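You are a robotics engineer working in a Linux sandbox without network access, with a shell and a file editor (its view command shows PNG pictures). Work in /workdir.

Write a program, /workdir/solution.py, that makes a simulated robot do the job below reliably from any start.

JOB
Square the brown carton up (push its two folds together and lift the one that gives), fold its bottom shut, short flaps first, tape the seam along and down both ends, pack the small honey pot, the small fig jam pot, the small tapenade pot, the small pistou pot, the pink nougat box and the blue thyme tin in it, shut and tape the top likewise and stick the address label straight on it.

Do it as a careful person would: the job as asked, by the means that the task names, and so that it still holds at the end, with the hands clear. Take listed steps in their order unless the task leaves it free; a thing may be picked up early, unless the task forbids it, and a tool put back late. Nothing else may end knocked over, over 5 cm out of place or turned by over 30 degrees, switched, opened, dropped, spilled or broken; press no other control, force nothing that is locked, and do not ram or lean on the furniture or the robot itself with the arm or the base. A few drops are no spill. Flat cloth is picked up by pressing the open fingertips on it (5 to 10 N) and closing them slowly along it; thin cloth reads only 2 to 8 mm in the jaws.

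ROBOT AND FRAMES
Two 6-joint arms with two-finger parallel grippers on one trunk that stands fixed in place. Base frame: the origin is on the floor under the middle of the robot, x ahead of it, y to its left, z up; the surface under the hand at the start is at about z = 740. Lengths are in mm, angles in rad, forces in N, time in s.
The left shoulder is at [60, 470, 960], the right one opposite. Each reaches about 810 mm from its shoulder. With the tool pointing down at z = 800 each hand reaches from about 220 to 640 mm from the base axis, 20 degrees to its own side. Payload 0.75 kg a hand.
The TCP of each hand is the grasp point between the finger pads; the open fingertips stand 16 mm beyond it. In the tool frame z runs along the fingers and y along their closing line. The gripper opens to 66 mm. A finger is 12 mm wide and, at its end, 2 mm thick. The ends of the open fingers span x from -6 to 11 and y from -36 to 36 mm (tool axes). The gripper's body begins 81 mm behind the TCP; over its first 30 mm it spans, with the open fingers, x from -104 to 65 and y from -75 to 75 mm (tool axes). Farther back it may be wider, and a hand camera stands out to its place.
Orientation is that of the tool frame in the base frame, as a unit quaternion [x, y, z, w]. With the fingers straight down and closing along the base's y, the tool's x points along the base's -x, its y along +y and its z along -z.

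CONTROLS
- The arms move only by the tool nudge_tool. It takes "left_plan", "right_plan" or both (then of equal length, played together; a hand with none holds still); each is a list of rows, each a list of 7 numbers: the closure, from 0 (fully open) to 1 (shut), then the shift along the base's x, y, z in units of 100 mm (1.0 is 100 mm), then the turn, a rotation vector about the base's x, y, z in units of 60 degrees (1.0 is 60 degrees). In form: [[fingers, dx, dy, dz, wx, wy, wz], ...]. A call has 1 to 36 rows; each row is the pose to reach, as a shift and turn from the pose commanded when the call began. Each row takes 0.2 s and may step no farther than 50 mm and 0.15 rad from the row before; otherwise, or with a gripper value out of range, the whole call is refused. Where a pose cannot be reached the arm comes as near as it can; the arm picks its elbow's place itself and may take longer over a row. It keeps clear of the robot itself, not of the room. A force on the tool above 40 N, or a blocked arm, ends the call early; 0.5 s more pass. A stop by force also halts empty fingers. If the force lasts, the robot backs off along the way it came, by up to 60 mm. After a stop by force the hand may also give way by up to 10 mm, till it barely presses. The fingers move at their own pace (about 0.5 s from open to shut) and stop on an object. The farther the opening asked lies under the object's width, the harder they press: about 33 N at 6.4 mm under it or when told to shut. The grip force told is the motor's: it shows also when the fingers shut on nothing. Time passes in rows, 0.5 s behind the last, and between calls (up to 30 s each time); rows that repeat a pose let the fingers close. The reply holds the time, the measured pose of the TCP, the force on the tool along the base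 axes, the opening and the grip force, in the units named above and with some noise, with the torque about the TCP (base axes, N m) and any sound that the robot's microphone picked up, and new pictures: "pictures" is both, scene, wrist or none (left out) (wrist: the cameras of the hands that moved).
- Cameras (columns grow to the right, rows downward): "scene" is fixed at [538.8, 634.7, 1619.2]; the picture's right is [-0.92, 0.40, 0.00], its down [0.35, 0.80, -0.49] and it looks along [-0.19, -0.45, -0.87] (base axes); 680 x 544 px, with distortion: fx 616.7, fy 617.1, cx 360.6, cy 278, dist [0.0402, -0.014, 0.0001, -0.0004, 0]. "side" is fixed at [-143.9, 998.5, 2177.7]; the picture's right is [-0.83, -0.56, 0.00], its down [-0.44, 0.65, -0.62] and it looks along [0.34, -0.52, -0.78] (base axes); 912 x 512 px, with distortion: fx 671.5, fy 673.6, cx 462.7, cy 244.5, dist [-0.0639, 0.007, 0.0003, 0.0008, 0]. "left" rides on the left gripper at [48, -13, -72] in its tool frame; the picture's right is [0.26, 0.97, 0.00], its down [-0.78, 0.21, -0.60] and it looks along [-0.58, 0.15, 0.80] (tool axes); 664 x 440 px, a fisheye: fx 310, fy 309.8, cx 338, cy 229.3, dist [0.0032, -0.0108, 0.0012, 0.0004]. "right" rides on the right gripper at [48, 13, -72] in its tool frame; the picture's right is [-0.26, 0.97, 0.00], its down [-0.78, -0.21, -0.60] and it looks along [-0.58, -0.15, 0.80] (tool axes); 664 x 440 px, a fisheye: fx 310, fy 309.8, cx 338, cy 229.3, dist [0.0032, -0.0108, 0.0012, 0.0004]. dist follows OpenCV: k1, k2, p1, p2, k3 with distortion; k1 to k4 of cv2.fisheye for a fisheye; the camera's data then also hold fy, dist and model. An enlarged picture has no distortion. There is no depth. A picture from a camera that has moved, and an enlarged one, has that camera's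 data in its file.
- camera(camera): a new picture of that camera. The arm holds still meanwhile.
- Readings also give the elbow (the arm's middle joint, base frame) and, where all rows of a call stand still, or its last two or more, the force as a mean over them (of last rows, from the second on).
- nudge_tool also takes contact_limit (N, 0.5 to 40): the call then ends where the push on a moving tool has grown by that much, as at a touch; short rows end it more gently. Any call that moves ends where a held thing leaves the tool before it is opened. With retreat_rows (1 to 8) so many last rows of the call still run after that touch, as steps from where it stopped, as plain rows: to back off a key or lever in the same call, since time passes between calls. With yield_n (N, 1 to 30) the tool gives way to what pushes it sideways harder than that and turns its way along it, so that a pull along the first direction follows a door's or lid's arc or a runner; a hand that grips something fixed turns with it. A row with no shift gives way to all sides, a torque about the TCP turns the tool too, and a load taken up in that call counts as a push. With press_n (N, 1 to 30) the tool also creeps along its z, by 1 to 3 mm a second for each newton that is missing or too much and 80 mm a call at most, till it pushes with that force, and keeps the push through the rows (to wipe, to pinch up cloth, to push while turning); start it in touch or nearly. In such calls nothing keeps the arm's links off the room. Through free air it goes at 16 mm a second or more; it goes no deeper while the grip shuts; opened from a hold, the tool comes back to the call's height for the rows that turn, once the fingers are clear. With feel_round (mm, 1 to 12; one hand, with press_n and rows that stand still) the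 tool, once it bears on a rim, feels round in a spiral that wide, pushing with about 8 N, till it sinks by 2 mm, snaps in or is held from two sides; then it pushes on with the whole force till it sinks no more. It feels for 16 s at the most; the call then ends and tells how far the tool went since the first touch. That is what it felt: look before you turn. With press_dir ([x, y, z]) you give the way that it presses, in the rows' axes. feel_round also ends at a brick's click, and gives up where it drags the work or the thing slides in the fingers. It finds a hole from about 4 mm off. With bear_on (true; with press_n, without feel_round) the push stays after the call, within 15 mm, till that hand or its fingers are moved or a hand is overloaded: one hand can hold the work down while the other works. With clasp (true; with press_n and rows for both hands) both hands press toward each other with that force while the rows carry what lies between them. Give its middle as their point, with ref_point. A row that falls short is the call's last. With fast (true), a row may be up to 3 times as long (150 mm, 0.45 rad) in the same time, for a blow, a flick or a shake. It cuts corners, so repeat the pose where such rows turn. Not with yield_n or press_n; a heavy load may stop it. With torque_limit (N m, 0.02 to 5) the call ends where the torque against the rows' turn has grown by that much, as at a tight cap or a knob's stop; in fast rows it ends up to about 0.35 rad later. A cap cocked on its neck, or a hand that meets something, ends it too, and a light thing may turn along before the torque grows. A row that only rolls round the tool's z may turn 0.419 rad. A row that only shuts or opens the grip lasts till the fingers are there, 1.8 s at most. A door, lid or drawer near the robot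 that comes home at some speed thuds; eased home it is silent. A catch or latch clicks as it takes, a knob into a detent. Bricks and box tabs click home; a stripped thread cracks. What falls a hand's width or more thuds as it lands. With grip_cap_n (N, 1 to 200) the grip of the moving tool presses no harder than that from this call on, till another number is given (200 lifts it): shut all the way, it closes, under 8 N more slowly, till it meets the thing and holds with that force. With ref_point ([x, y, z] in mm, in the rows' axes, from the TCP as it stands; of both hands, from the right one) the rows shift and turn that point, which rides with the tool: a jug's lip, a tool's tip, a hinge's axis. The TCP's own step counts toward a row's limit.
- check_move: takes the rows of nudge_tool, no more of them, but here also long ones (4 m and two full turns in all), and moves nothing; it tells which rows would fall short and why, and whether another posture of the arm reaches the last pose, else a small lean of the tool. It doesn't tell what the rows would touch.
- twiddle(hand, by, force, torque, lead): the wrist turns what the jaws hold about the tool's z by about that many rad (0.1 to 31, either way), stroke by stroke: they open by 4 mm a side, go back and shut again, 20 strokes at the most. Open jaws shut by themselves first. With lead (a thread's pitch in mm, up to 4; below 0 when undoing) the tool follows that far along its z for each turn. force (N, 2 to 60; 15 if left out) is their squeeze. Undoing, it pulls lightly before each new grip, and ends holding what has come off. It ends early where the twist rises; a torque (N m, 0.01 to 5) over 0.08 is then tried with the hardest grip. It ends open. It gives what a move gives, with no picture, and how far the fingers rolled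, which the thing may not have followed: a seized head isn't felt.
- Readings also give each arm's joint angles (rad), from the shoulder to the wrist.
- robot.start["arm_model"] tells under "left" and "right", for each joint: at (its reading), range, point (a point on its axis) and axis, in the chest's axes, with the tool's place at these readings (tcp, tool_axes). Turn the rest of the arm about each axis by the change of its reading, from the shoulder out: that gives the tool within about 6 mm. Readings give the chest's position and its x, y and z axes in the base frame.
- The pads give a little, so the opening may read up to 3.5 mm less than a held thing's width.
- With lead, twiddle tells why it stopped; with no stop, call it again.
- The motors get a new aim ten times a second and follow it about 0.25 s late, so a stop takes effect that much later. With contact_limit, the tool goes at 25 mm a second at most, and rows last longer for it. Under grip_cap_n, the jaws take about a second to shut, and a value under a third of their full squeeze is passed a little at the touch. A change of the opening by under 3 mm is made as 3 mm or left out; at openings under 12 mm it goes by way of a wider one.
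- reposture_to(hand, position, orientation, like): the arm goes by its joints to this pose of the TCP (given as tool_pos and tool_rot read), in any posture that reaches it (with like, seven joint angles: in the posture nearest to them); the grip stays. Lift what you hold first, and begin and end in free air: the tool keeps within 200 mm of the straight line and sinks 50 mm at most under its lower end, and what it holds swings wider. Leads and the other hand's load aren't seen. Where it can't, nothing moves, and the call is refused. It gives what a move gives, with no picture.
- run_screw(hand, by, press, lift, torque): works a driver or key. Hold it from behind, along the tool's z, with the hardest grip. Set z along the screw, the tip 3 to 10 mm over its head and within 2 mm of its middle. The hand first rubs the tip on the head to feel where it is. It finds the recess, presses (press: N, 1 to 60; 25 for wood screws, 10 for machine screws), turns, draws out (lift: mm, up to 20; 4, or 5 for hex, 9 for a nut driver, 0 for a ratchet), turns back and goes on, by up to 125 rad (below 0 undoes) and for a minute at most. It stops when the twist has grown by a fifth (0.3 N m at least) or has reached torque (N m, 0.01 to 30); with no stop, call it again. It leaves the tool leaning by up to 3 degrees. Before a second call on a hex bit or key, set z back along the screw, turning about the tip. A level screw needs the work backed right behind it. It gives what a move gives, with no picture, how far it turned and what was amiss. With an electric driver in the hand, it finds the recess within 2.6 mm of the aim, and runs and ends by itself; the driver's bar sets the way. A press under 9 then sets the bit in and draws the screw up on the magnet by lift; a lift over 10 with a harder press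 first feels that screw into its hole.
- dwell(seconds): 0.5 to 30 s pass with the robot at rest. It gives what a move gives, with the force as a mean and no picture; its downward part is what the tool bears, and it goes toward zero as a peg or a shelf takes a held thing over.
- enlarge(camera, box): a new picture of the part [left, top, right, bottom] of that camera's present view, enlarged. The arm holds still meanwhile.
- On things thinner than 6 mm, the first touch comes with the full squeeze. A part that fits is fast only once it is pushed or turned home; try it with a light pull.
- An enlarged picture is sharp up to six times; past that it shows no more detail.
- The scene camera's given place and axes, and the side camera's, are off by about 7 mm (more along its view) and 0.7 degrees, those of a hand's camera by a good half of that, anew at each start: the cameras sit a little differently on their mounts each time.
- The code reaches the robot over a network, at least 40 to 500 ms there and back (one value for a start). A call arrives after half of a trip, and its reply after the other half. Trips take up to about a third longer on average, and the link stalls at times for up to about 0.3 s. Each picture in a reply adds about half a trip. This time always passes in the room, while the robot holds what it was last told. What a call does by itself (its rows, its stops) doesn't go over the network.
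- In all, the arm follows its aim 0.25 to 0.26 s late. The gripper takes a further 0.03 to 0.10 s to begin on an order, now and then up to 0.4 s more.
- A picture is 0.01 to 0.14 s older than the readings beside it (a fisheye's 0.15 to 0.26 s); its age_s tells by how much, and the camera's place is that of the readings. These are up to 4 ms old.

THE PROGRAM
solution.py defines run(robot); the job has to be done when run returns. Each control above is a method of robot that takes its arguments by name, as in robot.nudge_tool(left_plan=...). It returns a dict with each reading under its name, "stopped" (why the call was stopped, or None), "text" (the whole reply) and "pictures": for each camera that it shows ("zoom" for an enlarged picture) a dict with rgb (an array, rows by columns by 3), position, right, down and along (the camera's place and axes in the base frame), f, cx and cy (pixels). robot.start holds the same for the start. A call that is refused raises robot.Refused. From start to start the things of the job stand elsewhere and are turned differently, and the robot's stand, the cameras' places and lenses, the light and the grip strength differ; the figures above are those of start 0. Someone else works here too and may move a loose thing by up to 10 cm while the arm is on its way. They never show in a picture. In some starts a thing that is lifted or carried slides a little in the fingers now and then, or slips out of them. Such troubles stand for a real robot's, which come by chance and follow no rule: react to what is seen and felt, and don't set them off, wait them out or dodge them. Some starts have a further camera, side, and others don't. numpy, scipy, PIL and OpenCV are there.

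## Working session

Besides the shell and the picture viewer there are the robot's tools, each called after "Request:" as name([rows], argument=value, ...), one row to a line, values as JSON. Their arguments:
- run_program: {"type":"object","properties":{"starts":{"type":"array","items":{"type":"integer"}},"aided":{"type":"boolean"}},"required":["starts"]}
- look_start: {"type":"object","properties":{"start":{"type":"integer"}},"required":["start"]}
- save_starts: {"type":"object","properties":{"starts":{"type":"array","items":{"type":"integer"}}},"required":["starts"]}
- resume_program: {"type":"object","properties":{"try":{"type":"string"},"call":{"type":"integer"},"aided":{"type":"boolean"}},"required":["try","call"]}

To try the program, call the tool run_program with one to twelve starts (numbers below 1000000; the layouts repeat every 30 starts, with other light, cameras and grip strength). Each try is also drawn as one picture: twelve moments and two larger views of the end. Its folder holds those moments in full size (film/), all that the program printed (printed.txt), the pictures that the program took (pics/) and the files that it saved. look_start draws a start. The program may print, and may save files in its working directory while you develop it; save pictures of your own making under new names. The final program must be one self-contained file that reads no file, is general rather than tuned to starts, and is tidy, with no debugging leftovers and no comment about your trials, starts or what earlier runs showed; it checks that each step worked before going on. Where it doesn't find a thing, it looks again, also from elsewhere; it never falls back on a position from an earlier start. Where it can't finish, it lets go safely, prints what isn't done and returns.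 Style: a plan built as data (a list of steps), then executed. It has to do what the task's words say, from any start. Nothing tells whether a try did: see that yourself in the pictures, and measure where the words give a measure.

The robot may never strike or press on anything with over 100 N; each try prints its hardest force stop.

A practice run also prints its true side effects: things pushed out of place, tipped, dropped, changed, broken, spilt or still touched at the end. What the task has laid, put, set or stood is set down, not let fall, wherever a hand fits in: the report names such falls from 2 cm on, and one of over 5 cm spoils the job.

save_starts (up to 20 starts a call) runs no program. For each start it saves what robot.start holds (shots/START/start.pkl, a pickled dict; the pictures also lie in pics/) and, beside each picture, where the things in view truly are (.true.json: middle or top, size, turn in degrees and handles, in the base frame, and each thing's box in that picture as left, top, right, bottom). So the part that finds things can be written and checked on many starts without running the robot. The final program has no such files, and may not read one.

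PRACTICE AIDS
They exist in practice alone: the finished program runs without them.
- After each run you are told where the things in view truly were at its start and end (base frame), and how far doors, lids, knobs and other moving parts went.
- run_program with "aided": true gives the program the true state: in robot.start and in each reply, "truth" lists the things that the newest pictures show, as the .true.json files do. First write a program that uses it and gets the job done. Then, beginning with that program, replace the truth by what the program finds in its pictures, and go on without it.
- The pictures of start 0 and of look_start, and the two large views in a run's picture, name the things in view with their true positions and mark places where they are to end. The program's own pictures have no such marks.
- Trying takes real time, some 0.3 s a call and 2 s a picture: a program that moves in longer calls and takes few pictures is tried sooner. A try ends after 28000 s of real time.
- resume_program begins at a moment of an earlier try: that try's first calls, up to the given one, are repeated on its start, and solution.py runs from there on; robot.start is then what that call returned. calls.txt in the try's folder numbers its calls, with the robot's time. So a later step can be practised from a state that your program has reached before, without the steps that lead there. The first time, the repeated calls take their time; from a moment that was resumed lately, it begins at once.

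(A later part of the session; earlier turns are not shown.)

Request:
run_program(starts=[12010,12011,12012,12013,12014,12015,12016,12017,12018,12019])

```text
start 12010: the program ran to its end; ended at 1232 s after 566 calls; force stops 0; side effects: none; picture: runs/140_start12010/film.png
truly, at the start (base frame, mm): brown carton middle [381.0, 119.0, 742.0], turned -99.0 degrees; small honey pot middle [317.0, 321.0, 769.0], turned 115.0 degrees; brown carton inside top [342.0, 126.0, 838.0], turned -99.0 degrees; small fig jam pot middle [280.0, 401.0, 769.0], turned 115.0 degrees; small tapenade pot middle [391.0, 356.0, 769.0], turned 115.0 degrees; small pistou pot middle [354.0, 436.0, 769.0], turned 115.0 degrees; pink nougat box middle [466.0, 391.0, 762.0], turned 115.0 degrees; blue thyme tin middle [428.0, 470.0, 765.0], turned 115.0 degrees; address label middle [440.0, -253.0, 815.0], turned -88.0 degrees; brown carton back bottom flap middle [257.0, -53.0, 752.0], turned to 0.0 degrees (shut 90.0, open 0.0); brown carton left bottom flap middle [294.0, 144.0, 749.0], turned to 0.0 degrees (shut 90.0, open 0.0); brown carton front bottom flap middle [289.0, 135.0, 742.0], turned to 0.0 degrees (shut 90.0, open 0.0); brown carton right bottom flap middle [260.0, -63.0, 745.0], turned to -0.0 degrees (shut 90.0, open 0.0); brown carton back wall middle [350.0, -68.0, 752.0], turned to 178.0 degrees (shut 90.0, open 0.0); brown carton left wall middle [383.0, 129.0, 749.0], turned to 2.0 degrees (shut 90.0, open 0.0); brown carton right wall middle [348.0, -78.0, 745.0], turned to 2.0 degrees (shut 90.0, open 0.0)
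truly, at the end (base frame, mm): brown carton middle [407.0, 67.0, 787.0], turned 1.0 degrees; small honey pot middle [481.0, -63.0, 768.0], turned 36.0 degrees; brown carton inside top [408.0, -30.0, 748.0], turned 1.0 degrees; small tapenade pot middle [420.0, -69.0, 768.0], turned -2.0 degrees; pink nougat box middle [351.0, -62.0, 761.0], turned -90.0 degrees; blue thyme tin middle [351.0, -4.0, 764.0], turned 90.0 degrees; address label middle [410.0, 9.0, 835.0], turned -89.0 degrees; red tape gun middle [373.0, -401.0, 769.0], turned -3.0 degrees; preserves board middle [372.0, 396.0, 744.0], turned 115.0 degrees; label feeder middle [468.0, -252.0, 777.0], turned -88.0 degrees; brown carton back wall middle [416.0, -126.0, 787.0], turned to 92.0 degrees (shut 90.0, open 0.0); brown carton back top flap middle [415.0, -78.0, 833.0], turned to 90.1 degrees (shut 90.0, open 0.0); brown carton left top flap middle [353.0, -29.0, 829.0], turned to 90.0 degrees (shut 90.0, open 0.0); brown carton front top flap middle [408.0, 19.0, 833.0], turned to 90.2 degrees (shut 90.0, open 0.0); brown carton back bottom flap middle [415.0, -78.0, 742.0], turned to 90.0 degrees (shut 90.0, open 0.0); brown carton right top flap middle [470.0, -31.0, 829.0], turned to 90.0 degrees (shut 90.0, open 0.0)
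truly, parts that move: brown carton back bottom flap turns from 90 (shut) to 0 (open) degrees: 0 at the start, -1.5 to 90.3 on the way, 90 at the end; brown carton left bottom flap turns from 90 (shut) to 0 (open) degrees: 0 at the start, 0 to 126.1 on the way, 89.8 at the end; brown carton front bottom flap turns from 90 (shut) to 0 (open) degrees: 0 at the start, -2.5 to 90.3 on the way, 90 at the end; brown carton right bottom flap turns from 90 (shut) to 0 (open) degrees: -0 at the start, -0 to 122.8 on the way, 89.8 at the end; brown carton back wall turns from 90 (shut) to 0 (open) degrees: 178 at the start, 45 to 178 on the way, 92 at the end; brown carton left wall turns from 90 (shut) to 0 (open) degrees: 2 at the start, 2 to 135 on the way, 88 at the end; brown carton right wall turns from 90 (shut) to 0 (open) degrees: 2 at the start, 2 to 135 on the way, 88 at the end; brown carton back top flap turns from 90 (shut) to 0 (open) degrees: 0 at the start, -0.6 to 90.3 on the way, 90.1 at the end
The carton is packed, taped and labelled.

start 12011: the program ran to its end; ended at 1090 s after 571 calls; force stops 0; side effects: none; picture: runs/140_start12011/film.png
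truly, at the start (base frame, mm): brown carton middle [445.0, 127.0, 742.0], turned -85.0 degrees; small honey pot middle [465.0, 363.0, 769.0], turned 133.0 degrees; brown carton inside top [406.0, 124.0, 838.0], turned -85.0 degrees; small fig jam pot middle [406.0, 427.0, 769.0], turned 133.0 degrees; small tapenade pot middle [525.0, 418.0, 769.0], turned 133.0 degrees; small pistou pot middle [466.0, 483.0, 769.0], turned 133.0 degrees; pink nougat box middle [586.0, 474.0, 762.0], turned 133.0 degrees; blue thyme tin middle [526.0, 539.0, 765.0], turned 133.0 degrees; address label middle [552.0, -251.0, 815.0], turned -88.0 degrees; brown carton left bottom flap middle [355.0, 130.0, 749.0], turned to 0.0 degrees (shut 90.0, open 0.0); brown carton back bottom flap middle [368.0, -70.0, 752.0], turned to 0.0 degrees (shut 90.0, open 0.0); brown carton front bottom flap middle [352.0, 120.0, 742.0], turned to 0.0 degrees (shut 90.0, open 0.0); brown carton right bottom flap middle [372.0, -79.0, 745.0], turned to -0.0 degrees (shut 90.0, open 0.0); brown carton left wall middle [445.0, 138.0, 749.0], turned to 2.0 degrees (shut 90.0, open 0.0); brown carton back wall middle [461.0, -62.0, 752.0], turned to 178.0 degrees (shut 90.0, open 0.0); brown carton right wall middle [462.0, -72.0, 745.0], turned to 2.0 degrees (shut 90.0, open 0.0)
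truly, at the end (base frame, mm): brown carton middle [394.0, 72.0, 787.0], turned 2.0 degrees; small honey pot middle [470.0, -58.0, 768.0], turned 32.0 degrees; brown carton inside top [397.0, -25.0, 748.0], turned 2.0 degrees; small fig jam pot middle [465.0, 9.0, 768.0], turned 133.0 degrees; small tapenade pot middle [412.0, -67.0, 768.0], turned 7.0 degrees; small pistou pot middle [409.0, 11.0, 768.0], turned 134.0 degrees; pink nougat box middle [338.0, -58.0, 761.0], turned -89.0 degrees; blue thyme tin middle [342.0, 2.0, 764.0], turned 91.0 degrees; address label middle [400.0, 16.0, 835.0], turned -88.0 degrees; red tape gun middle [463.0, -394.0, 769.0], turned 1.0 degrees; brown carton back wall middle [405.0, -121.0, 787.0], turned to 91.5 degrees (shut 90.0, open 0.0); brown carton back top flap middle [404.0, -73.0, 833.0], turned to 90.2 degrees (shut 90.0, open 0.0); preserves board middle [496.0, 451.0, 744.0], turned 133.0 degrees; label feeder middle [580.0, -250.0, 777.0], turned -88.0 degrees; brown carton left top flap middle [341.0, -25.0, 829.0], turned to 90.0 degrees (shut 90.0, open 0.0); brown carton front top flap middle [396.0, 24.0, 833.0], turned to 90.2 degrees (shut 90.0, open 0.0)
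truly, parts that move: brown carton left bottom flap turns from 90 (shut) to 0 (open) degrees: 0 at the start, 0 to 124.9 on the way, 89.8 at the end; brown carton back bottom flap turns from 90 (shut) to 0 (open) degrees: 0 at the start, -0.1 to 90.3 on the way, 90 at the end; brown carton front bottom flap turns from 90 (shut) to 0 (open) degrees: 0 at the start, -1.3 to 90.4 on the way, 90 at the end; brown carton right bottom flap turns from 90 (shut) to 0 (open) degrees: -0 at the start, -0.1 to 123.1 on the way, 89.8 at the end; brown carton left wall turns from 90 (shut) to 0 (open) degrees: 2 at the start, 2 to 135 on the way, 88.5 at the end; brown carton back wall turns from 90 (shut) to 0 (open) degrees: 178 at the start, 45 to 178 on the way, 91.5 at the end; brown carton right wall turns from 90 (shut) to 0 (open) degrees: 2 at the start, 2 to 135 on the way, 88.5 at the end; brown carton back top flap turns from 90 (shut) to 0 (open) degrees: 0 at the start, -0.5 to 90.3 on the way, 90.2 at the end
The carton is packed, taped and labelled.

start 12012: the program ran to its end; ended at 1079 s after 560 calls; force stops 0; side effects: none; picture: runs/140_start12012/film.png
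truly, at the start (base frame, mm): brown carton middle [407.0, 124.0, 742.0], turned -80.0 degrees; small honey pot middle [304.0, 417.0, 769.0], turned 68.0 degrees; brown carton inside top [368.0, 117.0, 838.0], turned -80.0 degrees; small fig jam pot middle [337.0, 498.0, 769.0], turned 68.0 degrees; small tapenade pot middle [380.0, 386.0, 769.0], turned 68.0 degrees; small pistou pot middle [413.0, 468.0, 769.0], turned 68.0 degrees; pink nougat box middle [456.0, 356.0, 762.0], turned 68.0 degrees; blue thyme tin middle [489.0, 437.0, 765.0], turned 68.0 degrees; address label middle [446.0, -258.0, 815.0], turned -87.0 degrees; brown carton left bottom flap middle [317.0, 118.0, 749.0], turned to 0.0 degrees (shut 90.0, open 0.0); brown carton front bottom flap middle [315.0, 107.0, 742.0], turned to 0.0 degrees (shut 90.0, open 0.0); brown carton back bottom flap middle [347.0, -80.0, 752.0], turned to 0.0 degrees (shut 90.0, open 0.0); brown carton left wall middle [405.0, 134.0, 749.0], turned to 2.0 degrees (shut 90.0, open 0.0); brown carton back wall middle [440.0, -63.0, 752.0], turned to 178.0 degrees (shut 90.0, open 0.0); brown carton left top flap middle [494.0, 149.0, 749.0], turned to 0.0 degrees (shut 90.0, open 0.0); brown carton front top flap middle [499.0, 140.0, 742.0], turned to 0.0 degrees (shut 90.0, open 0.0)
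truly, at the end (base frame, mm): brown carton middle [399.0, 64.0, 787.0], turned 1.0 degrees; small honey pot middle [477.0, -66.0, 768.0], turned -92.0 degrees; brown carton inside top [401.0, -33.0, 748.0], turned 1.0 degrees; small fig jam pot middle [472.0, -4.0, 768.0], turned -50.0 degrees; small tapenade pot middle [412.0, -73.0, 768.0], turned -163.0 degrees; small pistou pot middle [414.0, 5.0, 768.0], turned 89.0 degrees; pink nougat box middle [347.0, -65.0, 761.0], turned 91.0 degrees; blue thyme tin middle [343.0, -5.0, 764.0], turned 91.0 degrees; address label middle [402.0, 4.0, 835.0], turned -89.0 degrees; red tape gun middle [400.0, -405.0, 769.0], turned 4.0 degrees; label feeder middle [474.0, -256.0, 777.0], turned -87.0 degrees; preserves board middle [397.0, 427.0, 744.0], turned 68.0 degrees; brown carton back wall middle [408.0, -129.0, 787.0], turned to 91.9 degrees (shut 90.0, open 0.0); brown carton back top flap middle [408.0, -81.0, 833.0], turned to 90.1 degrees (shut 90.0, open 0.0); brown carton left top flap middle [345.0, -32.0, 829.0], turned to 90.0 degrees (shut 90.0, open 0.0); brown carton front top flap middle [400.0, 16.0, 833.0], turned to 90.2 degrees (shut 90.0, open 0.0)
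truly, parts that move: brown carton left bottom flap turns from 90 (shut) to 0 (open) degrees: 0 at the start, 0 to 124.7 on the way, 89.8 at the end; brown carton front bottom flap turns from 90 (shut) to 0 (open) degrees: 0 at the start, -1.8 to 90.4 on the way, 90 at the end; brown carton back bottom flap turns from 90 (shut) to 0 (open) degrees: 0 at the start, 0 to 90.3 on the way, 90 at the end; brown carton left wall turns from 90 (shut) to 0 (open) degrees: 2 at the start, 2 to 135 on the way, 88.1 at the end; brown carton back wall turns from 90 (shut) to 0 (open) degrees: 178 at the start, 45 to 178 on the way, 91.9 at the end; brown carton left top flap turns from 90 (shut) to 0 (open) degrees: 0 at the start, 0 to 106.7 on the way, 90 at the end; brown carton front top flap turns from 90 (shut) to 0 (open) degrees: 0 at the start, -14.6 to 90.3 on the way, 90.2 at the end; brown carton back top flap turns from 90 (shut) to 0 (open) degrees: 0 at the start, -0.9 to 90.3 on the way, 90.1 at the end
The carton is packed, taped and labelled.

start 12013: the program ran to its end; ended at 1041 s after 564 calls; force stops 0; side effects: none; picture: runs/140_start12013/film.png
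truly, at the start (base frame, mm): small honey pot middle [346.0, 492.0, 769.0], turned -14.0 degrees; brown carton inside top [400.0, 125.0, 838.0], turned -90.0 degrees; small fig jam pot middle [432.0, 471.0, 769.0], turned -14.0 degrees; small tapenade pot middle [326.0, 413.0, 769.0], turned -14.0 degrees; small pistou pot middle [412.0, 391.0, 769.0], turned -14.0 degrees; pink nougat box middle [307.0, 333.0, 762.0], turned -14.0 degrees; blue thyme tin middle [392.0, 312.0, 765.0], turned -14.0 degrees; address label middle [492.0, -265.0, 815.0], turned -90.0 degrees; brown carton left bottom flap middle [350.0, 135.0, 749.0], turned to 0.0 degrees (shut 90.0, open 0.0); brown carton front bottom flap middle [346.0, 125.0, 742.0], turned to 0.0 degrees (shut 90.0, open 0.0); brown carton back bottom flap middle [346.0, -65.0, 752.0], turned to 0.0 degrees (shut 90.0, open 0.0); brown carton right bottom flap middle [350.0, -75.0, 745.0], turned to -0.0 degrees (shut 90.0, open 0.0); brown carton left wall middle [440.0, 135.0, 749.0], turned to 2.0 degrees (shut 90.0, open 0.0); brown carton back wall middle [440.0, -65.0, 752.0], turned to 178.0 degrees (shut 90.0, open 0.0); brown carton left top flap middle [530.0, 135.0, 749.0], turned to 0.0 degrees (shut 90.0, open 0.0); brown carton front top flap middle [534.0, 125.0, 742.0], turned to 0.0 degrees (shut 90.0, open 0.0)
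truly, at the end (base frame, mm): brown carton middle [402.0, 62.0, 787.0], turned 1.0 degrees; small honey pot middle [479.0, -68.0, 768.0], turned -133.0 degrees; brown carton inside top [404.0, -34.0, 748.0], turned 1.0 degrees; small fig jam pot middle [474.0, -5.0, 768.0], turned -51.0 degrees; small tapenade pot middle [420.0, -74.0, 768.0], turned -4.0 degrees; small pistou pot middle [426.0, 5.0, 768.0], turned -32.0 degrees; pink nougat box middle [343.0, -67.0, 761.0], turned -89.0 degrees; blue thyme tin middle [348.0, -8.0, 764.0], turned -88.0 degrees; address label middle [403.0, 8.0, 835.0], turned -89.0 degrees; preserves board middle [369.0, 402.0, 744.0], turned -14.0 degrees; red tape gun middle [436.0, -398.0, 769.0], turned 0.0 degrees; label feeder middle [520.0, -265.0, 777.0], turned -90.0 degrees; brown carton back wall middle [412.0, -131.0, 787.0], turned to 91.9 degrees (shut 90.0, open 0.0); brown carton back top flap middle [411.0, -83.0, 833.0], turned to 90.1 degrees (shut 90.0, open 0.0); brown carton left top flap middle [348.0, -34.0, 829.0], turned to 90.0 degrees (shut 90.0, open 0.0); brown carton front top flap middle [403.0, 14.0, 833.0], turned to 90.2 degrees (shut 90.0, open 0.0)
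truly, parts that move: brown carton left bottom flap turns from 90 (shut) to 0 (open) degrees: 0 at the start, 0 to 124.9 on the way, 89.8 at the end; brown carton front bottom flap turns from 90 (shut) to 0 (open) degrees: 0 at the start, -2.4 to 90.4 on the way, 90 at the end; brown carton back bottom flap turns from 90 (shut) to 0 (open) degrees: 0 at the start, -0.6 to 90.3 on the way, 90 at the end; brown carton right bottom flap turns from 90 (shut) to 0 (open) degrees: -0 at the start, -0 to 124.4 on the way, 89.8 at the end; brown carton left wall turns from 90 (shut) to 0 (open) degrees: 2 at the start, 2 to 135 on the way, 88.1 at the end; brown carton back wall turns from 90 (shut) to 0 (open) degrees: 178 at the start, 45 to 178 on the way, 91.9 at the end; brown carton left top flap turns from 90 (shut) to 0 (open) degrees: 0 at the start, 0 to 107.5 on the way, 90 at the end; brown carton front top flap turns from 90 (shut) to 0 (open) degrees: 0 at the start, -14.5 to 90.3 on the way, 90.2 at the end
The carton is packed, taped and labelled.

start 12014: the program ran to its end; ended at 1063 s after 583 calls; force stops 0; side effects: none; picture: runs/140_start12014/film.png
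truly, at the start (base frame, mm): brown carton middle [440.0, 125.0, 742.0], turned -90.0 degrees; small honey pot middle [390.0, 308.0, 769.0], turned 91.0 degrees; brown carton inside top [400.0, 125.0, 838.0], turned -90.0 degrees; small fig jam pot middle [389.0, 396.0, 769.0], turned 91.0 degrees; small tapenade pot middle [472.0, 309.0, 769.0], turned 91.0 degrees; small pistou pot middle [471.0, 397.0, 769.0], turned 91.0 degrees; pink nougat box middle [554.0, 310.0, 762.0], turned 91.0 degrees; blue thyme tin middle [553.0, 398.0, 765.0], turned 91.0 degrees; address label middle [492.0, -265.0, 815.0], turned -90.0 degrees; preserves board middle [471.0, 353.0, 744.0], turned 91.0 degrees; brown carton back bottom flap middle [346.0, -65.0, 752.0], turned to 0.0 degrees (shut 90.0, open 0.0); brown carton right bottom flap middle [350.0, -75.0, 745.0], turned to -0.0 degrees (shut 90.0, open 0.0); brown carton left bottom flap middle [350.0, 135.0, 749.0], turned to 0.0 degrees (shut 90.0, open 0.0); brown carton front bottom flap middle [346.0, 125.0, 742.0], turned to 0.0 degrees (shut 90.0, open 0.0); brown carton back wall middle [440.0, -65.0, 752.0], turned to 178.0 degrees (shut 90.0, open 0.0); brown carton right wall middle [440.0, -75.0, 745.0], turned to 2.0 degrees (shut 90.0, open 0.0)
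truly, at the end (base frame, mm): brown carton middle [398.0, 62.0, 787.0], turned 0.0 degrees; small honey pot middle [471.0, -68.0, 768.0], turned -91.0 degrees; brown carton inside top [398.0, -34.0, 748.0], turned 0.0 degrees; small fig jam pot middle [471.0, -3.0, 768.0], turned 91.0 degrees; small tapenade pot middle [411.0, -73.0, 768.0], turned 0.0 degrees; small pistou pot middle [411.0, 2.0, 768.0], turned 92.0 degrees; pink nougat box middle [341.0, -62.0, 761.0], turned -90.0 degrees; blue thyme tin middle [341.0, -7.0, 764.0], turned 90.0 degrees; address label middle [400.0, 5.0, 835.0], turned -90.0 degrees; red tape gun middle [442.0, -398.0, 769.0], turned 1.0 degrees; preserves board middle [471.0, 353.0, 744.0], turned 91.0 degrees; label feeder middle [520.0, -265.0, 777.0], turned -90.0 degrees; brown carton back wall middle [403.0, -131.0, 787.0], turned to 91.7 degrees (shut 90.0, open 0.0); brown carton back top flap middle [403.0, -83.0, 833.0], turned to 90.2 degrees (shut 90.0, open 0.0); brown carton left top flap middle [342.0, -33.0, 829.0], turned to 90.0 degrees (shut 90.0, open 0.0); brown carton front top flap middle [398.0, 14.0, 833.0], turned to 90.2 degrees (shut 90.0, open 0.0)
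truly, parts that move: brown carton back bottom flap turns from 90 (shut) to 0 (open) degrees: 0 at the start, 0 to 90.3 on the way, 90 at the end; brown carton right bottom flap turns from 90 (shut) to 0 (open) degrees: -0 at the start, -0 to 123.1 on the way, 89.8 at the end; brown carton left bottom flap turns from 90 (shut) to 0 (open) degrees: 0 at the start, 0 to 125.1 on the way, 89.8 at the end; brown carton front bottom flap turns from 90 (shut) to 0 (open) degrees: 0 at the start, -2.2 to 90.4 on the way, 90 at the end; brown carton back wall turns from 90 (shut) to 0 (open) degrees: 178 at the start, 45 to 178 on the way, 91.7 at the end; brown carton right wall turns from 90 (shut) to 0 (open) degrees: 2 at the start, 2 to 135 on the way, 88.3 at the end; brown carton back top flap turns from 90 (shut) to 0 (open) degrees: 0 at the start, -0.8 to 90.3 on the way, 90.2 at the end; brown carton right top flap turns from 90 (shut) to 0 (open) degrees: -0 at the start, -0 to 109.9 on the way, 90 at the end
Could not pack the honey pot: the honey pot is not where it was.
The carton is packed, taped and labelled.

start 12015: the program ran to its end; ended at 1179 s after 595 calls; force stops 0; side effects: none; picture: runs/140_start12015/film.png
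truly, at the start (base frame, mm): brown carton middle [433.0, 112.0, 742.0], turned -98.0 degrees; small honey pot middle [388.0, 350.0, 769.0], turned 101.0 degrees; brown carton inside top [394.0, 118.0, 838.0], turned -98.0 degrees; small fig jam pot middle [372.0, 436.0, 769.0], turned 101.0 degrees; small tapenade pot middle [469.0, 365.0, 769.0], turned 101.0 degrees; small pistou pot middle [453.0, 451.0, 769.0], turned 101.0 degrees; pink nougat box middle [550.0, 380.0, 762.0], turned 101.0 degrees; blue thyme tin middle [534.0, 466.0, 765.0], turned 101.0 degrees; address label middle [492.0, -265.0, 815.0], turned -90.0 degrees; brown carton back bottom flap middle [313.0, -62.0, 752.0], turned to 0.0 degrees (shut 90.0, open 0.0); brown carton back wall middle [406.0, -76.0, 752.0], turned to 178.0 degrees (shut 90.0, open 0.0); brown carton right bottom flap middle [316.0, -73.0, 745.0], turned to -0.0 degrees (shut 90.0, open 0.0); brown carton left bottom flap middle [346.0, 135.0, 749.0], turned to 0.0 degrees (shut 90.0, open 0.0); brown carton front bottom flap middle [340.0, 126.0, 742.0], turned to 0.0 degrees (shut 90.0, open 0.0); brown carton left wall middle [435.0, 122.0, 749.0], turned to 2.0 degrees (shut 90.0, open 0.0); brown carton back top flap middle [499.0, -89.0, 752.0], turned to 0.0 degrees (shut 90.0, open 0.0)
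truly, at the end (base frame, mm): brown carton middle [401.0, 69.0, 787.0], turned 1.0 degrees; small honey pot middle [482.0, -70.0, 768.0], turned 45.0 degrees; brown carton inside top [402.0, -27.0, 748.0], turned 1.0 degrees; small fig jam pot middle [470.0, 4.0, 768.0], turned 80.0 degrees; small tapenade pot middle [420.0, -69.0, 768.0], turned 18.0 degrees; small pistou pot middle [416.0, 9.0, 768.0], turned 101.0 degrees; pink nougat box middle [347.0, -57.0, 761.0], turned -89.0 degrees; blue thyme tin middle [345.0, -2.0, 764.0], turned 90.0 degrees; address label middle [403.0, 12.0, 835.0], turned -89.0 degrees; red tape gun middle [464.0, -402.0, 769.0], turned 1.0 degrees; preserves board middle [461.0, 408.0, 744.0], turned 100.0 degrees; label feeder middle [520.0, -265.0, 777.0], turned -90.0 degrees; brown carton back wall middle [410.0, -124.0, 787.0], turned to 92.0 degrees (shut 90.0, open 0.0); brown carton back top flap middle [409.0, -76.0, 833.0], turned to 90.2 degrees (shut 90.0, open 0.0); brown carton left top flap middle [347.0, -26.0, 829.0], turned to 90.0 degrees (shut 90.0, open 0.0); brown carton front top flap middle [402.0, 21.0, 833.0], turned to 90.2 degrees (shut 90.0, open 0.0)
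truly, parts that move: brown carton back bottom flap turns from 90 (shut) to 0 (open) degrees: 0 at the start, -0.1 to 90.3 on the way, 90 at the end; brown carton back wall turns from 90 (shut) to 0 (open) degrees: 178 at the start, 45 to 178 on the way, 92 at the end; brown carton right bottom flap turns from 90 (shut) to 0 (open) degrees: -0 at the start, -0 to 124 on the way, 89.8 at the end; brown carton left bottom flap turns from 90 (shut) to 0 (open) degrees: 0 at the start, 0 to 124.3 on the way, 89.8 at the end; brown carton front bottom flap turns from 90 (shut) to 0 (open) degrees: 0 at the start, -0.9 to 90.3 on the way, 90 at the end; brown carton left wall turns from 90 (shut) to 0 (open) degrees: 2 at the start, 2 to 135 on the way, 88 at the end; brown carton back top flap turns from 90 (shut) to 0 (open) degrees: 0 at the start, -0.6 to 90.3 on the way, 90.2 at the end; brown carton right wall turns from 90 (shut) to 0 (open) degrees: 2 at the start, 2 to 92 on the way, 88 at the end
Could not pack the honey pot: a move was stopped: stopped in row 6 (left hand): the held thing left the tool; the commanded pose is now the measured one.
The carton is packed, taped and labelled.

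start 12016: the program ran to its end; ended at 1078 s after 582 calls; force stops 0; side effects: none; picture: runs/140_start12016/film.png
truly, at the start (base frame, mm): brown carton middle [357.0, 73.0, 742.0], turned -86.0 degrees; small honey pot middle [375.0, 470.0, 769.0], turned -14.0 degrees; brown carton inside top [318.0, 70.0, 838.0], turned -86.0 degrees; small fig jam pot middle [461.0, 449.0, 769.0], turned -14.0 degrees; small tapenade pot middle [355.0, 391.0, 769.0], turned -14.0 degrees; small pistou pot middle [440.0, 369.0, 769.0], turned -14.0 degrees; pink nougat box middle [335.0, 312.0, 762.0], turned -14.0 degrees; blue thyme tin middle [420.0, 290.0, 765.0], turned -14.0 degrees; address label middle [431.0, -306.0, 815.0], turned -84.0 degrees; brown carton left bottom flap middle [267.0, 77.0, 749.0], turned to 0.0 degrees (shut 90.0, open 0.0); brown carton front bottom flap middle [264.0, 66.0, 742.0], turned to 0.0 degrees (shut 90.0, open 0.0); brown carton left wall middle [357.0, 83.0, 749.0], turned to 2.0 degrees (shut 90.0, open 0.0); brown carton back bottom flap middle [277.0, -123.0, 752.0], turned to 0.0 degrees (shut 90.0, open 0.0); brown carton back wall middle [370.0, -117.0, 752.0], turned to 178.0 degrees (shut 90.0, open 0.0); brown carton left top flap middle [446.0, 89.0, 749.0], turned to 0.0 degrees (shut 90.0, open 0.0); brown carton front top flap middle [451.0, 79.0, 742.0], turned to 0.0 degrees (shut 90.0, open 0.0)
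truly, at the end (base frame, mm): brown carton middle [406.0, 63.0, 787.0], turned 0.0 degrees; small honey pot middle [484.0, -78.0, 768.0], turned -105.0 degrees; brown carton inside top [407.0, -34.0, 748.0], turned 0.0 degrees; small fig jam pot middle [479.0, -1.0, 768.0], turned -12.0 degrees; small tapenade pot middle [418.0, -68.0, 768.0], turned -2.0 degrees; small pistou pot middle [428.0, 3.0, 768.0], turned -33.0 degrees; pink nougat box middle [351.0, -65.0, 761.0], turned -90.0 degrees; blue thyme tin middle [352.0, -2.0, 764.0], turned -92.0 degrees; address label middle [409.0, 7.0, 835.0], turned -90.0 degrees; label feeder middle [459.0, -303.0, 777.0], turned -84.0 degrees; preserves board middle [398.0, 380.0, 744.0], turned -14.0 degrees; red tape gun middle [423.0, -452.0, 769.0], turned 1.0 degrees; brown carton back wall middle [413.0, -131.0, 787.0], turned to 91.9 degrees (shut 90.0, open 0.0); brown carton back top flap middle [413.0, -83.0, 833.0], turned to 90.2 degrees (shut 90.0, open 0.0); brown carton left top flap middle [351.0, -33.0, 829.0], turned to 90.0 degrees (shut 90.0, open 0.0); brown carton front top flap middle [407.0, 15.0, 833.0], turned to 90.2 degrees (shut 90.0, open 0.0)
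truly, parts that move: brown carton left bottom flap turns from 90 (shut) to 0 (open) degrees: 0 at the start, 0 to 123.7 on the way, 89.8 at the end; brown carton front bottom flap turns from 90 (shut) to 0 (open) degrees: 0 at the start, -1 to 90.3 on the way, 90 at the end; brown carton left wall turns from 90 (shut) to 0 (open) degrees: 2 at the start, 2 to 135 on the way, 88.1 at the end; brown carton back bottom flap turns from 90 (shut) to 0 (open) degrees: 0 at the start, -0.1 to 90.3 on the way, 90 at the end; brown carton back wall turns from 90 (shut) to 0 (open) degrees: 178 at the start, 45 to 178 on the way, 91.9 at the end; brown carton left top flap turns from 90 (shut) to 0 (open) degrees: 0 at the start, 0 to 106.6 on the way, 90 at the end; brown carton front top flap turns from 90 (shut) to 0 (open) degrees: 0 at the start, -14.4 to 90.3 on the way, 90.2 at the end; brown carton back top flap turns from 90 (shut) to 0 (open) degrees: 0 at the start, -0.1 to 90.3 on the way, 90.2 at the end
Could not pack the fig jam pot: the fig jam pot is not where it was.
The carton is packed, taped and labelled.

start 12017: the program ran to its end; ended at 1092 s after 567 calls; force stops 0; side effects: none; picture: runs/140_start12017/film.png
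truly, at the start (base frame, mm): brown carton middle [451.0, 89.0, 742.0], turned -99.0 degrees; small honey pot middle [516.0, 375.0, 769.0], turned -93.0 degrees; brown carton inside top [412.0, 95.0, 838.0], turned -99.0 degrees; small fig jam pot middle [512.0, 287.0, 769.0], turned -93.0 degrees; small tapenade pot middle [434.0, 379.0, 769.0], turned -93.0 degrees; small pistou pot middle [430.0, 291.0, 769.0], turned -93.0 degrees; pink nougat box middle [352.0, 383.0, 762.0], turned -93.0 degrees; blue thyme tin middle [348.0, 295.0, 765.0], turned -93.0 degrees; address label middle [573.0, -302.0, 815.0], turned -86.0 degrees; brown carton back bottom flap middle [329.0, -84.0, 752.0], turned to 0.0 degrees (shut 90.0, open 0.0); brown carton left bottom flap middle [364.0, 113.0, 749.0], turned to 0.0 degrees (shut 90.0, open 0.0); brown carton right bottom flap middle [331.0, -95.0, 745.0], turned to -0.0 degrees (shut 90.0, open 0.0); brown carton front bottom flap middle [358.0, 103.0, 742.0], turned to 0.0 degrees (shut 90.0, open 0.0); brown carton back wall middle [421.0, -99.0, 752.0], turned to 178.0 degrees (shut 90.0, open 0.0); brown carton left wall middle [453.0, 99.0, 749.0], turned to 2.0 degrees (shut 90.0, open 0.0); preserves board middle [432.0, 335.0, 744.0], turned -93.0 degrees
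truly, at the end (base frame, mm): brown carton middle [401.0, 65.0, 787.0], turned 1.0 degrees; small honey pot middle [479.0, -76.0, 768.0], turned -133.0 degrees; brown carton inside top [403.0, -32.0, 748.0], turned 1.0 degrees; small fig jam pot middle [471.0, -1.0, 768.0], turned -71.0 degrees; small tapenade pot middle [417.0, -74.0, 768.0], turned -102.0 degrees; small pistou pot middle [415.0, 2.0, 768.0], turned -51.0 degrees; pink nougat box middle [347.0, -66.0, 761.0], turned -89.0 degrees; blue thyme tin middle [345.0, -8.0, 764.0], turned -89.0 degrees; address label middle [403.0, 8.0, 835.0], turned -89.0 degrees; preserves board middle [432.0, 335.0, 744.0], turned -93.0 degrees; brown carton back wall middle [411.0, -129.0, 787.0], turned to 92.0 degrees (shut 90.0, open 0.0); brown carton back top flap middle [410.0, -81.0, 833.0], turned to 90.2 degrees (shut 90.0, open 0.0); red tape gun middle [516.0, -458.0, 769.0], turned -3.0 degrees; label feeder middle [600.0, -300.0, 777.0], turned -86.0 degrees; brown carton left top flap middle [347.0, -32.0, 829.0], turned to 90.0 degrees (shut 90.0, open 0.0); brown carton front top flap middle [402.0, 16.0, 833.0], turned to 90.2 degrees (shut 90.0, open 0.0)
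truly, parts that move: brown carton back bottom flap turns from 90 (shut) to 0 (open) degrees: 0 at the start, 0 to 90.3 on the way, 90 at the end; brown carton left bottom flap turns from 90 (shut) to 0 (open) degrees: 0 at the start, 0 to 125 on the way, 89.8 at the end; brown carton right bottom flap turns from 90 (shut) to 0 (open) degrees: -0 at the start, -0 to 123.3 on the way, 89.8 at the end; brown carton front bottom flap turns from 90 (shut) to 0 (open) degrees: 0 at the start, -0.6 to 90.4 on the way, 90 at the end; brown carton back wall turns from 90 (shut) to 0 (open) degrees: 178 at the start, 45 to 178 on the way, 92 at the end; brown carton left wall turns from 90 (shut) to 0 (open) degrees: 2 at the start, 2 to 135 on the way, 88 at the end; brown carton back top flap turns from 90 (shut) to 0 (open) degrees: 0 at the start, -0.5 to 90.3 on the way, 90.2 at the end; brown carton right top flap turns from 90 (shut) to 0 (open) degrees: -0 at the start, -0 to 110.2 on the way, 90 at the end
The carton is packed, taped and labelled.

start 12018: the program ran to its end; ended at 1107 s after 581 calls; force stops 0; side effects: none; picture: runs/140_start12018/film.png
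truly, at the start (base frame, mm): brown carton middle [434.0, 68.0, 742.0], turned -80.0 degrees; small honey pot middle [392.0, 293.0, 769.0], turned 122.0 degrees; brown carton inside top [396.0, 61.0, 838.0], turned -80.0 degrees; small fig jam pot middle [346.0, 368.0, 769.0], turned 122.0 degrees; small tapenade pot middle [462.0, 336.0, 769.0], turned 122.0 degrees; small pistou pot middle [415.0, 411.0, 769.0], turned 122.0 degrees; pink nougat box middle [531.0, 379.0, 762.0], turned 122.0 degrees; blue thyme tin middle [485.0, 454.0, 765.0], turned 122.0 degrees; address label middle [457.0, -307.0, 815.0], turned -86.0 degrees; brown carton left bottom flap middle [344.0, 62.0, 749.0], turned to 0.0 degrees (shut 90.0, open 0.0); brown carton front bottom flap middle [342.0, 52.0, 742.0], turned to 0.0 degrees (shut 90.0, open 0.0); brown carton left wall middle [433.0, 78.0, 749.0], turned to 2.0 degrees (shut 90.0, open 0.0); brown carton back bottom flap middle [375.0, -135.0, 752.0], turned to 0.0 degrees (shut 90.0, open 0.0); brown carton right bottom flap middle [381.0, -145.0, 745.0], turned to -0.0 degrees (shut 90.0, open 0.0); brown carton back wall middle [468.0, -119.0, 752.0], turned to 178.0 degrees (shut 90.0, open 0.0); brown carton left top flap middle [521.0, 94.0, 749.0], turned to 0.0 degrees (shut 90.0, open 0.0)
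truly, at the end (base frame, mm): brown carton middle [400.0, 67.0, 787.0], turned 1.0 degrees; small honey pot middle [477.0, -64.0, 768.0], turned 61.0 degrees; brown carton inside top [402.0, -30.0, 748.0], turned 1.0 degrees; small fig jam pot middle [473.0, 2.0, 768.0], turned 105.0 degrees; small tapenade pot middle [414.0, -72.0, 768.0], turned 8.0 degrees; small pistou pot middle [418.0, 7.0, 768.0], turned 122.0 degrees; pink nougat box middle [341.0, -65.0, 761.0], turned -92.0 degrees; blue thyme tin middle [346.0, -3.0, 764.0], turned 91.0 degrees; address label middle [405.0, 4.0, 835.0], turned -89.0 degrees; label feeder middle [485.0, -305.0, 777.0], turned -86.0 degrees; red tape gun middle [414.0, -456.0, 769.0], turned 4.0 degrees; preserves board middle [438.0, 373.0, 744.0], turned 122.0 degrees; brown carton back wall middle [409.0, -126.0, 787.0], turned to 91.9 degrees (shut 90.0, open 0.0); brown carton back top flap middle [408.0, -78.0, 833.0], turned to 90.2 degrees (shut 90.0, open 0.0); brown carton left top flap middle [346.0, -29.0, 829.0], turned to 90.0 degrees (shut 90.0, open 0.0); brown carton front top flap middle [401.0, 19.0, 833.0], turned to 90.2 degrees (shut 90.0, open 0.0)
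truly, parts that move: brown carton left bottom flap turns from 90 (shut) to 0 (open) degrees: 0 at the start, 0 to 125.2 on the way, 89.8 at the end; brown carton front bottom flap turns from 90 (shut) to 0 (open) degrees: 0 at the start, -1.3 to 90.4 on the way, 90 at the end; brown carton left wall turns from 90 (shut) to 0 (open) degrees: 2 at the start, 2 to 135 on the way, 88.1 at the end; brown carton back bottom flap turns from 90 (shut) to 0 (open) degrees: 0 at the start, 0 to 90.3 on the way, 90 at the end; brown carton right bottom flap turns from 90 (shut) to 0 (open) degrees: -0 at the start, -0 to 122.9 on the way, 89.8 at the end; brown carton back wall turns from 90 (shut) to 0 (open) degrees: 178 at the start, 45 to 178 on the way, 91.9 at the end; brown carton left top flap turns from 90 (shut) to 0 (open) degrees: 0 at the start, 0 to 107.3 on the way, 90 at the end; brown carton back top flap turns from 90 (shut) to 0 (open) degrees: 0 at the start, -0.7 to 90.3 on the way, 90.2 at the end
Could not pack the nougat box: the nougat box is not where it was.
The carton is packed, taped and labelled.

start 12019: the program ran to its end; ended at 1054 s after 578 calls; force stops 0; side effects: none; picture: runs/140_start12019/film.png
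truly, at the start (base frame, mm): brown carton middle [421.0, 94.0, 742.0], turned -81.0 degrees; small honey pot middle [502.0, 315.0, 769.0], turned 172.0 degrees; brown carton inside top [382.0, 88.0, 838.0], turned -81.0 degrees; small fig jam pot middle [415.0, 326.0, 769.0], turned 172.0 degrees; small tapenade pot middle [513.0, 396.0, 769.0], turned 172.0 degrees; small pistou pot middle [426.0, 408.0, 769.0], turned 172.0 degrees; pink nougat box middle [524.0, 477.0, 762.0], turned 172.0 degrees; blue thyme tin middle [437.0, 489.0, 765.0], turned 172.0 degrees; address label middle [498.0, -314.0, 815.0], turned -90.0 degrees; brown carton left bottom flap middle [331.0, 91.0, 749.0], turned to 0.0 degrees (shut 90.0, open 0.0); brown carton front bottom flap middle [329.0, 80.0, 742.0], turned to 0.0 degrees (shut 90.0, open 0.0); brown carton back bottom flap middle [358.0, -108.0, 752.0], turned to 0.0 degrees (shut 90.0, open 0.0); brown carton left wall middle [420.0, 104.0, 749.0], turned to 2.0 degrees (shut 90.0, open 0.0); brown carton right bottom flap middle [363.0, -117.0, 745.0], turned to -0.0 degrees (shut 90.0, open 0.0); brown carton back wall middle [450.0, -93.0, 752.0], turned to 178.0 degrees (shut 90.0, open 0.0); brown carton right wall middle [452.0, -104.0, 745.0], turned to 2.0 degrees (shut 90.0, open 0.0)
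truly, at the end (base frame, mm): brown carton middle [400.0, 64.0, 787.0], turned 1.0 degrees; small honey pot middle [474.0, -69.0, 768.0], turned 13.0 degrees; brown carton inside top [401.0, -33.0, 748.0], turned 1.0 degrees; small fig jam pot middle [473.0, -1.0, 768.0], turned 174.0 degrees; small tapenade pot middle [414.0, -73.0, 768.0], turned -140.0 degrees; small pistou pot middle [416.0, 4.0, 768.0], turned 173.0 degrees; pink nougat box middle [338.0, -64.0, 761.0], turned -90.0 degrees; blue thyme tin middle [346.0, -8.0, 764.0], turned 91.0 degrees; address label middle [404.0, 4.0, 835.0], turned -89.0 degrees; red tape gun middle [424.0, -450.0, 769.0], turned 0.0 degrees; preserves board middle [469.0, 402.0, 744.0], turned 172.0 degrees; label feeder middle [526.0, -314.0, 777.0], turned -90.0 degrees; brown carton back wall middle [409.0, -130.0, 787.0], turned to 91.8 degrees (shut 90.0, open 0.0); brown carton back top flap middle [408.0, -82.0, 833.0], turned to 90.1 degrees (shut 90.0, open 0.0); brown carton left top flap middle [346.0, -32.0, 829.0], turned to 90.0 degrees (shut 90.0, open 0.0); brown carton front top flap middle [401.0, 16.0, 833.0], turned to 90.2 degrees (shut 90.0, open 0.0)
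truly, parts that move: brown carton left bottom flap turns from 90 (shut) to 0 (open) degrees: 0 at the start, 0 to 124.8 on the way, 89.8 at the end; brown carton front bottom flap turns from 90 (shut) to 0 (open) degrees: 0 at the start, -1.1 to 90.3 on the way, 90 at the end; brown carton back bottom flap turns from 90 (shut) to 0 (open) degrees: 0 at the start, -0.5 to 90.3 on the way, 90 at the end; brown carton left wall turns from 90 (shut) to 0 (open) degrees: 2 at the start, 2 to 135 on the way, 88.2 at the end; brown carton right bottom flap turns from 90 (shut) to 0 (open) degrees: -0 at the start, -0 to 122.6 on the way, 89.8 at the end; brown carton back wall turns from 90 (shut) to 0 (open) degrees: 178 at the start, 45 to 178 on the way, 91.8 at the end; brown carton right wall turns from 90 (shut) to 0 (open) degrees: 2 at the start, 2 to 135 on the way, 88.2 at the end; brown carton back top flap turns from 90 (shut) to 0 (open) degrees: 0 at the start, -0.7 to 90.3 on the way, 90.1 at the end
Could not pack the honey pot: the honey pot is not where it was.
The carton is packed, taped and labelled.
```

```bash
cd /workdir && export OMP_NUM_THREADS=1 && cat t81.py && python3 t81.py 140 12010 12011 12012 12013 12014
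```

```text
# t81.py RUN starts : close-ups of an unaided run
import sys,glob,json,os,re,cv2,numpy as np
run=int(sys.argv[1]); rows=[]
def load(f):
    c=json.load(open(f[:-4]+'.json')); c['f_']=f; c['h']=f.split('_')[-1][0]; return c
def crop(c,target,half):
    im=cv2.imread(c['f_']); p=np.array(c['position']); A=np.array([c[k] for k in('right','down','along')]); z=target-p; d=np.linalg.norm(z); z/=d
    up=np.array([1.,0,0]) if z[2]<-.8 else np.array([0,0,1.]); x=np.cross(z,up); x/=np.linalg.norm(x); y=np.cross(z,x)
    u,v=np.meshgrid(np.linspace(-1,1,200)*half/d,np.linspace(-.85,.85,170)*half/d); r=(z+u[...,None]*x+v[...,None]*y)@A.T
    n=np.hypot(r[...,0],r[...,1])+1e-9; a=np.arctan2(n,r[...,2])
    return cv2.remap(im,np.float32(c['cx']+c['f']*r[...,0]*a/n),np.float32(c['cy']+c['f']*r[...,1]*a/n),cv2.INTER_CUBIC)
for s in sys.argv[2:]:
    C=[load(f) for f in sorted(glob.glob('runs/%03d_start%s/pics/*.png'%(run,s))) if not os.path.basename(f).startswith('000')]
    seq=''.join(c['h'] for c in C); M=[m for m in re.finditer('rr+(l{6,})',seq) if m.start()>15]; row=[]
    def pick(cs,target,near):
        def off(c):
            d=target-np.array(c['position']); n=np.linalg.norm(d); return abs(n-near)/40+abs(np.degrees(np.arccos(d@c['along']/n))-18)/8
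        return min(cs,key=off)
    first=[m for m in M if len(m.group(1))>=6][0]; last=M[-1]
    for m,mid in((first,np.array([397,-42,928.])),(last,np.array([404,-30,833.]))):
        cs=[c for c in C[m.start(1)+3:m.start(1)+10] if c['h']=='l']
        near=[c for c in cs if c['position'][0]<mid[0]-150 and c['position'][2]<mid[2]+140]; far=[c for c in cs if c['position'][0]>mid[0]+125]
        row+=[crop(cs[0],mid,135),crop(near[0] if near else cs[1],mid+[-108,0,-30],80),crop(far[-1] if far else cs[2],mid+[108,0,-30],80)]
        if m is first:
            t=np.array([400,75,780.]); top=[c for c in C[m.end(1):last.start()]+C[m.start(1):m.end(1)] if c['h']=='l' and np.hypot(*(np.array(c['position'])-t)[:2])<115 and c['position'][2]<1130]
            row.append(crop(max(top,key=lambda c:c['f_']),t,135))
    row.append(crop(C[-1],mid,135)); r=np.hstack(row); cv2.putText(r,s,(2,14),0,.5,(0,0,255),2); rows.append(r)
cv2.imwrite('v/a.png',np.vstack(rows))
```

View /workdir/v/a.png

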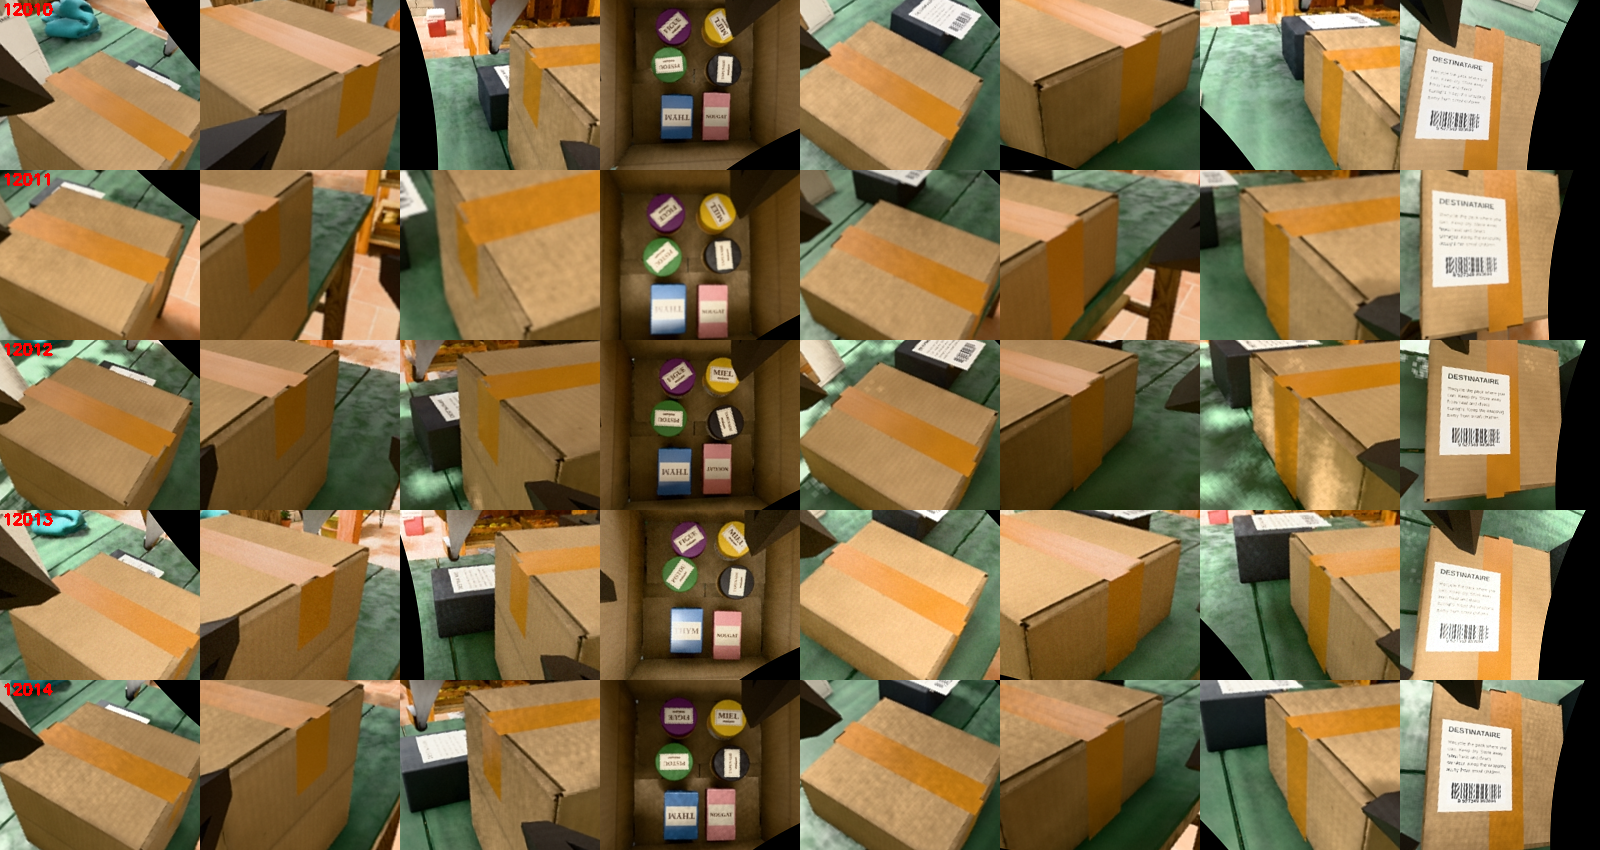

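View /workdir/runs/140_start12010/film.png

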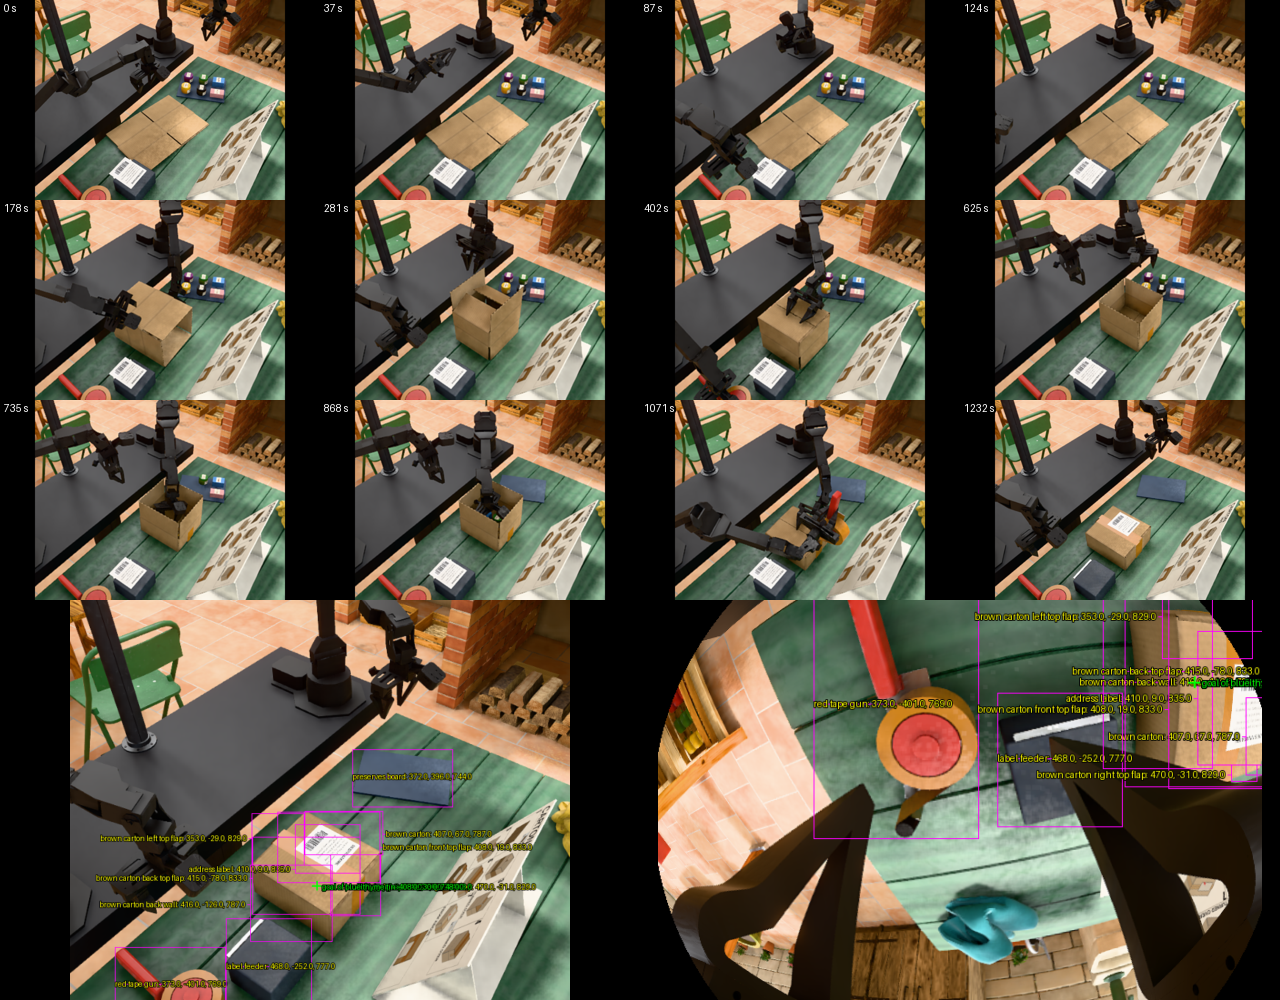

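```bash
cd /workdir && export OMP_NUM_THREADS=1 && python3 t81.py 140 12015 12016 12017 12018 12019; for s in 12014 12015 12016 12018 12019; do echo == $s; cat runs/140_start$s/printed.txt; done; grep -n -i "left the tool\|stopped" runs/140_start12015/calls.txt | head
```

```text
== 12014
Could not pack the honey pot: the honey pot is not where it was.
The carton is packed, taped and labelled.
== 12015
Could not pack the honey pot: a move was stopped: stopped in row 6 (left hand): the held thing left the tool; the commanded pose is now the measured one.
The carton is packed, taped and labelled.
== 12016
Could not pack the fig jam pot: the fig jam pot is not where it was.
The carton is packed, taped and labelled.
== 12018
Could not pack the nougat box: the nougat box is not where it was.
The carton is packed, taped and labelled.
== 12019
Could not pack the honey pot: the honey pot is not where it was.
The carton is packed, taped and labelled.
```

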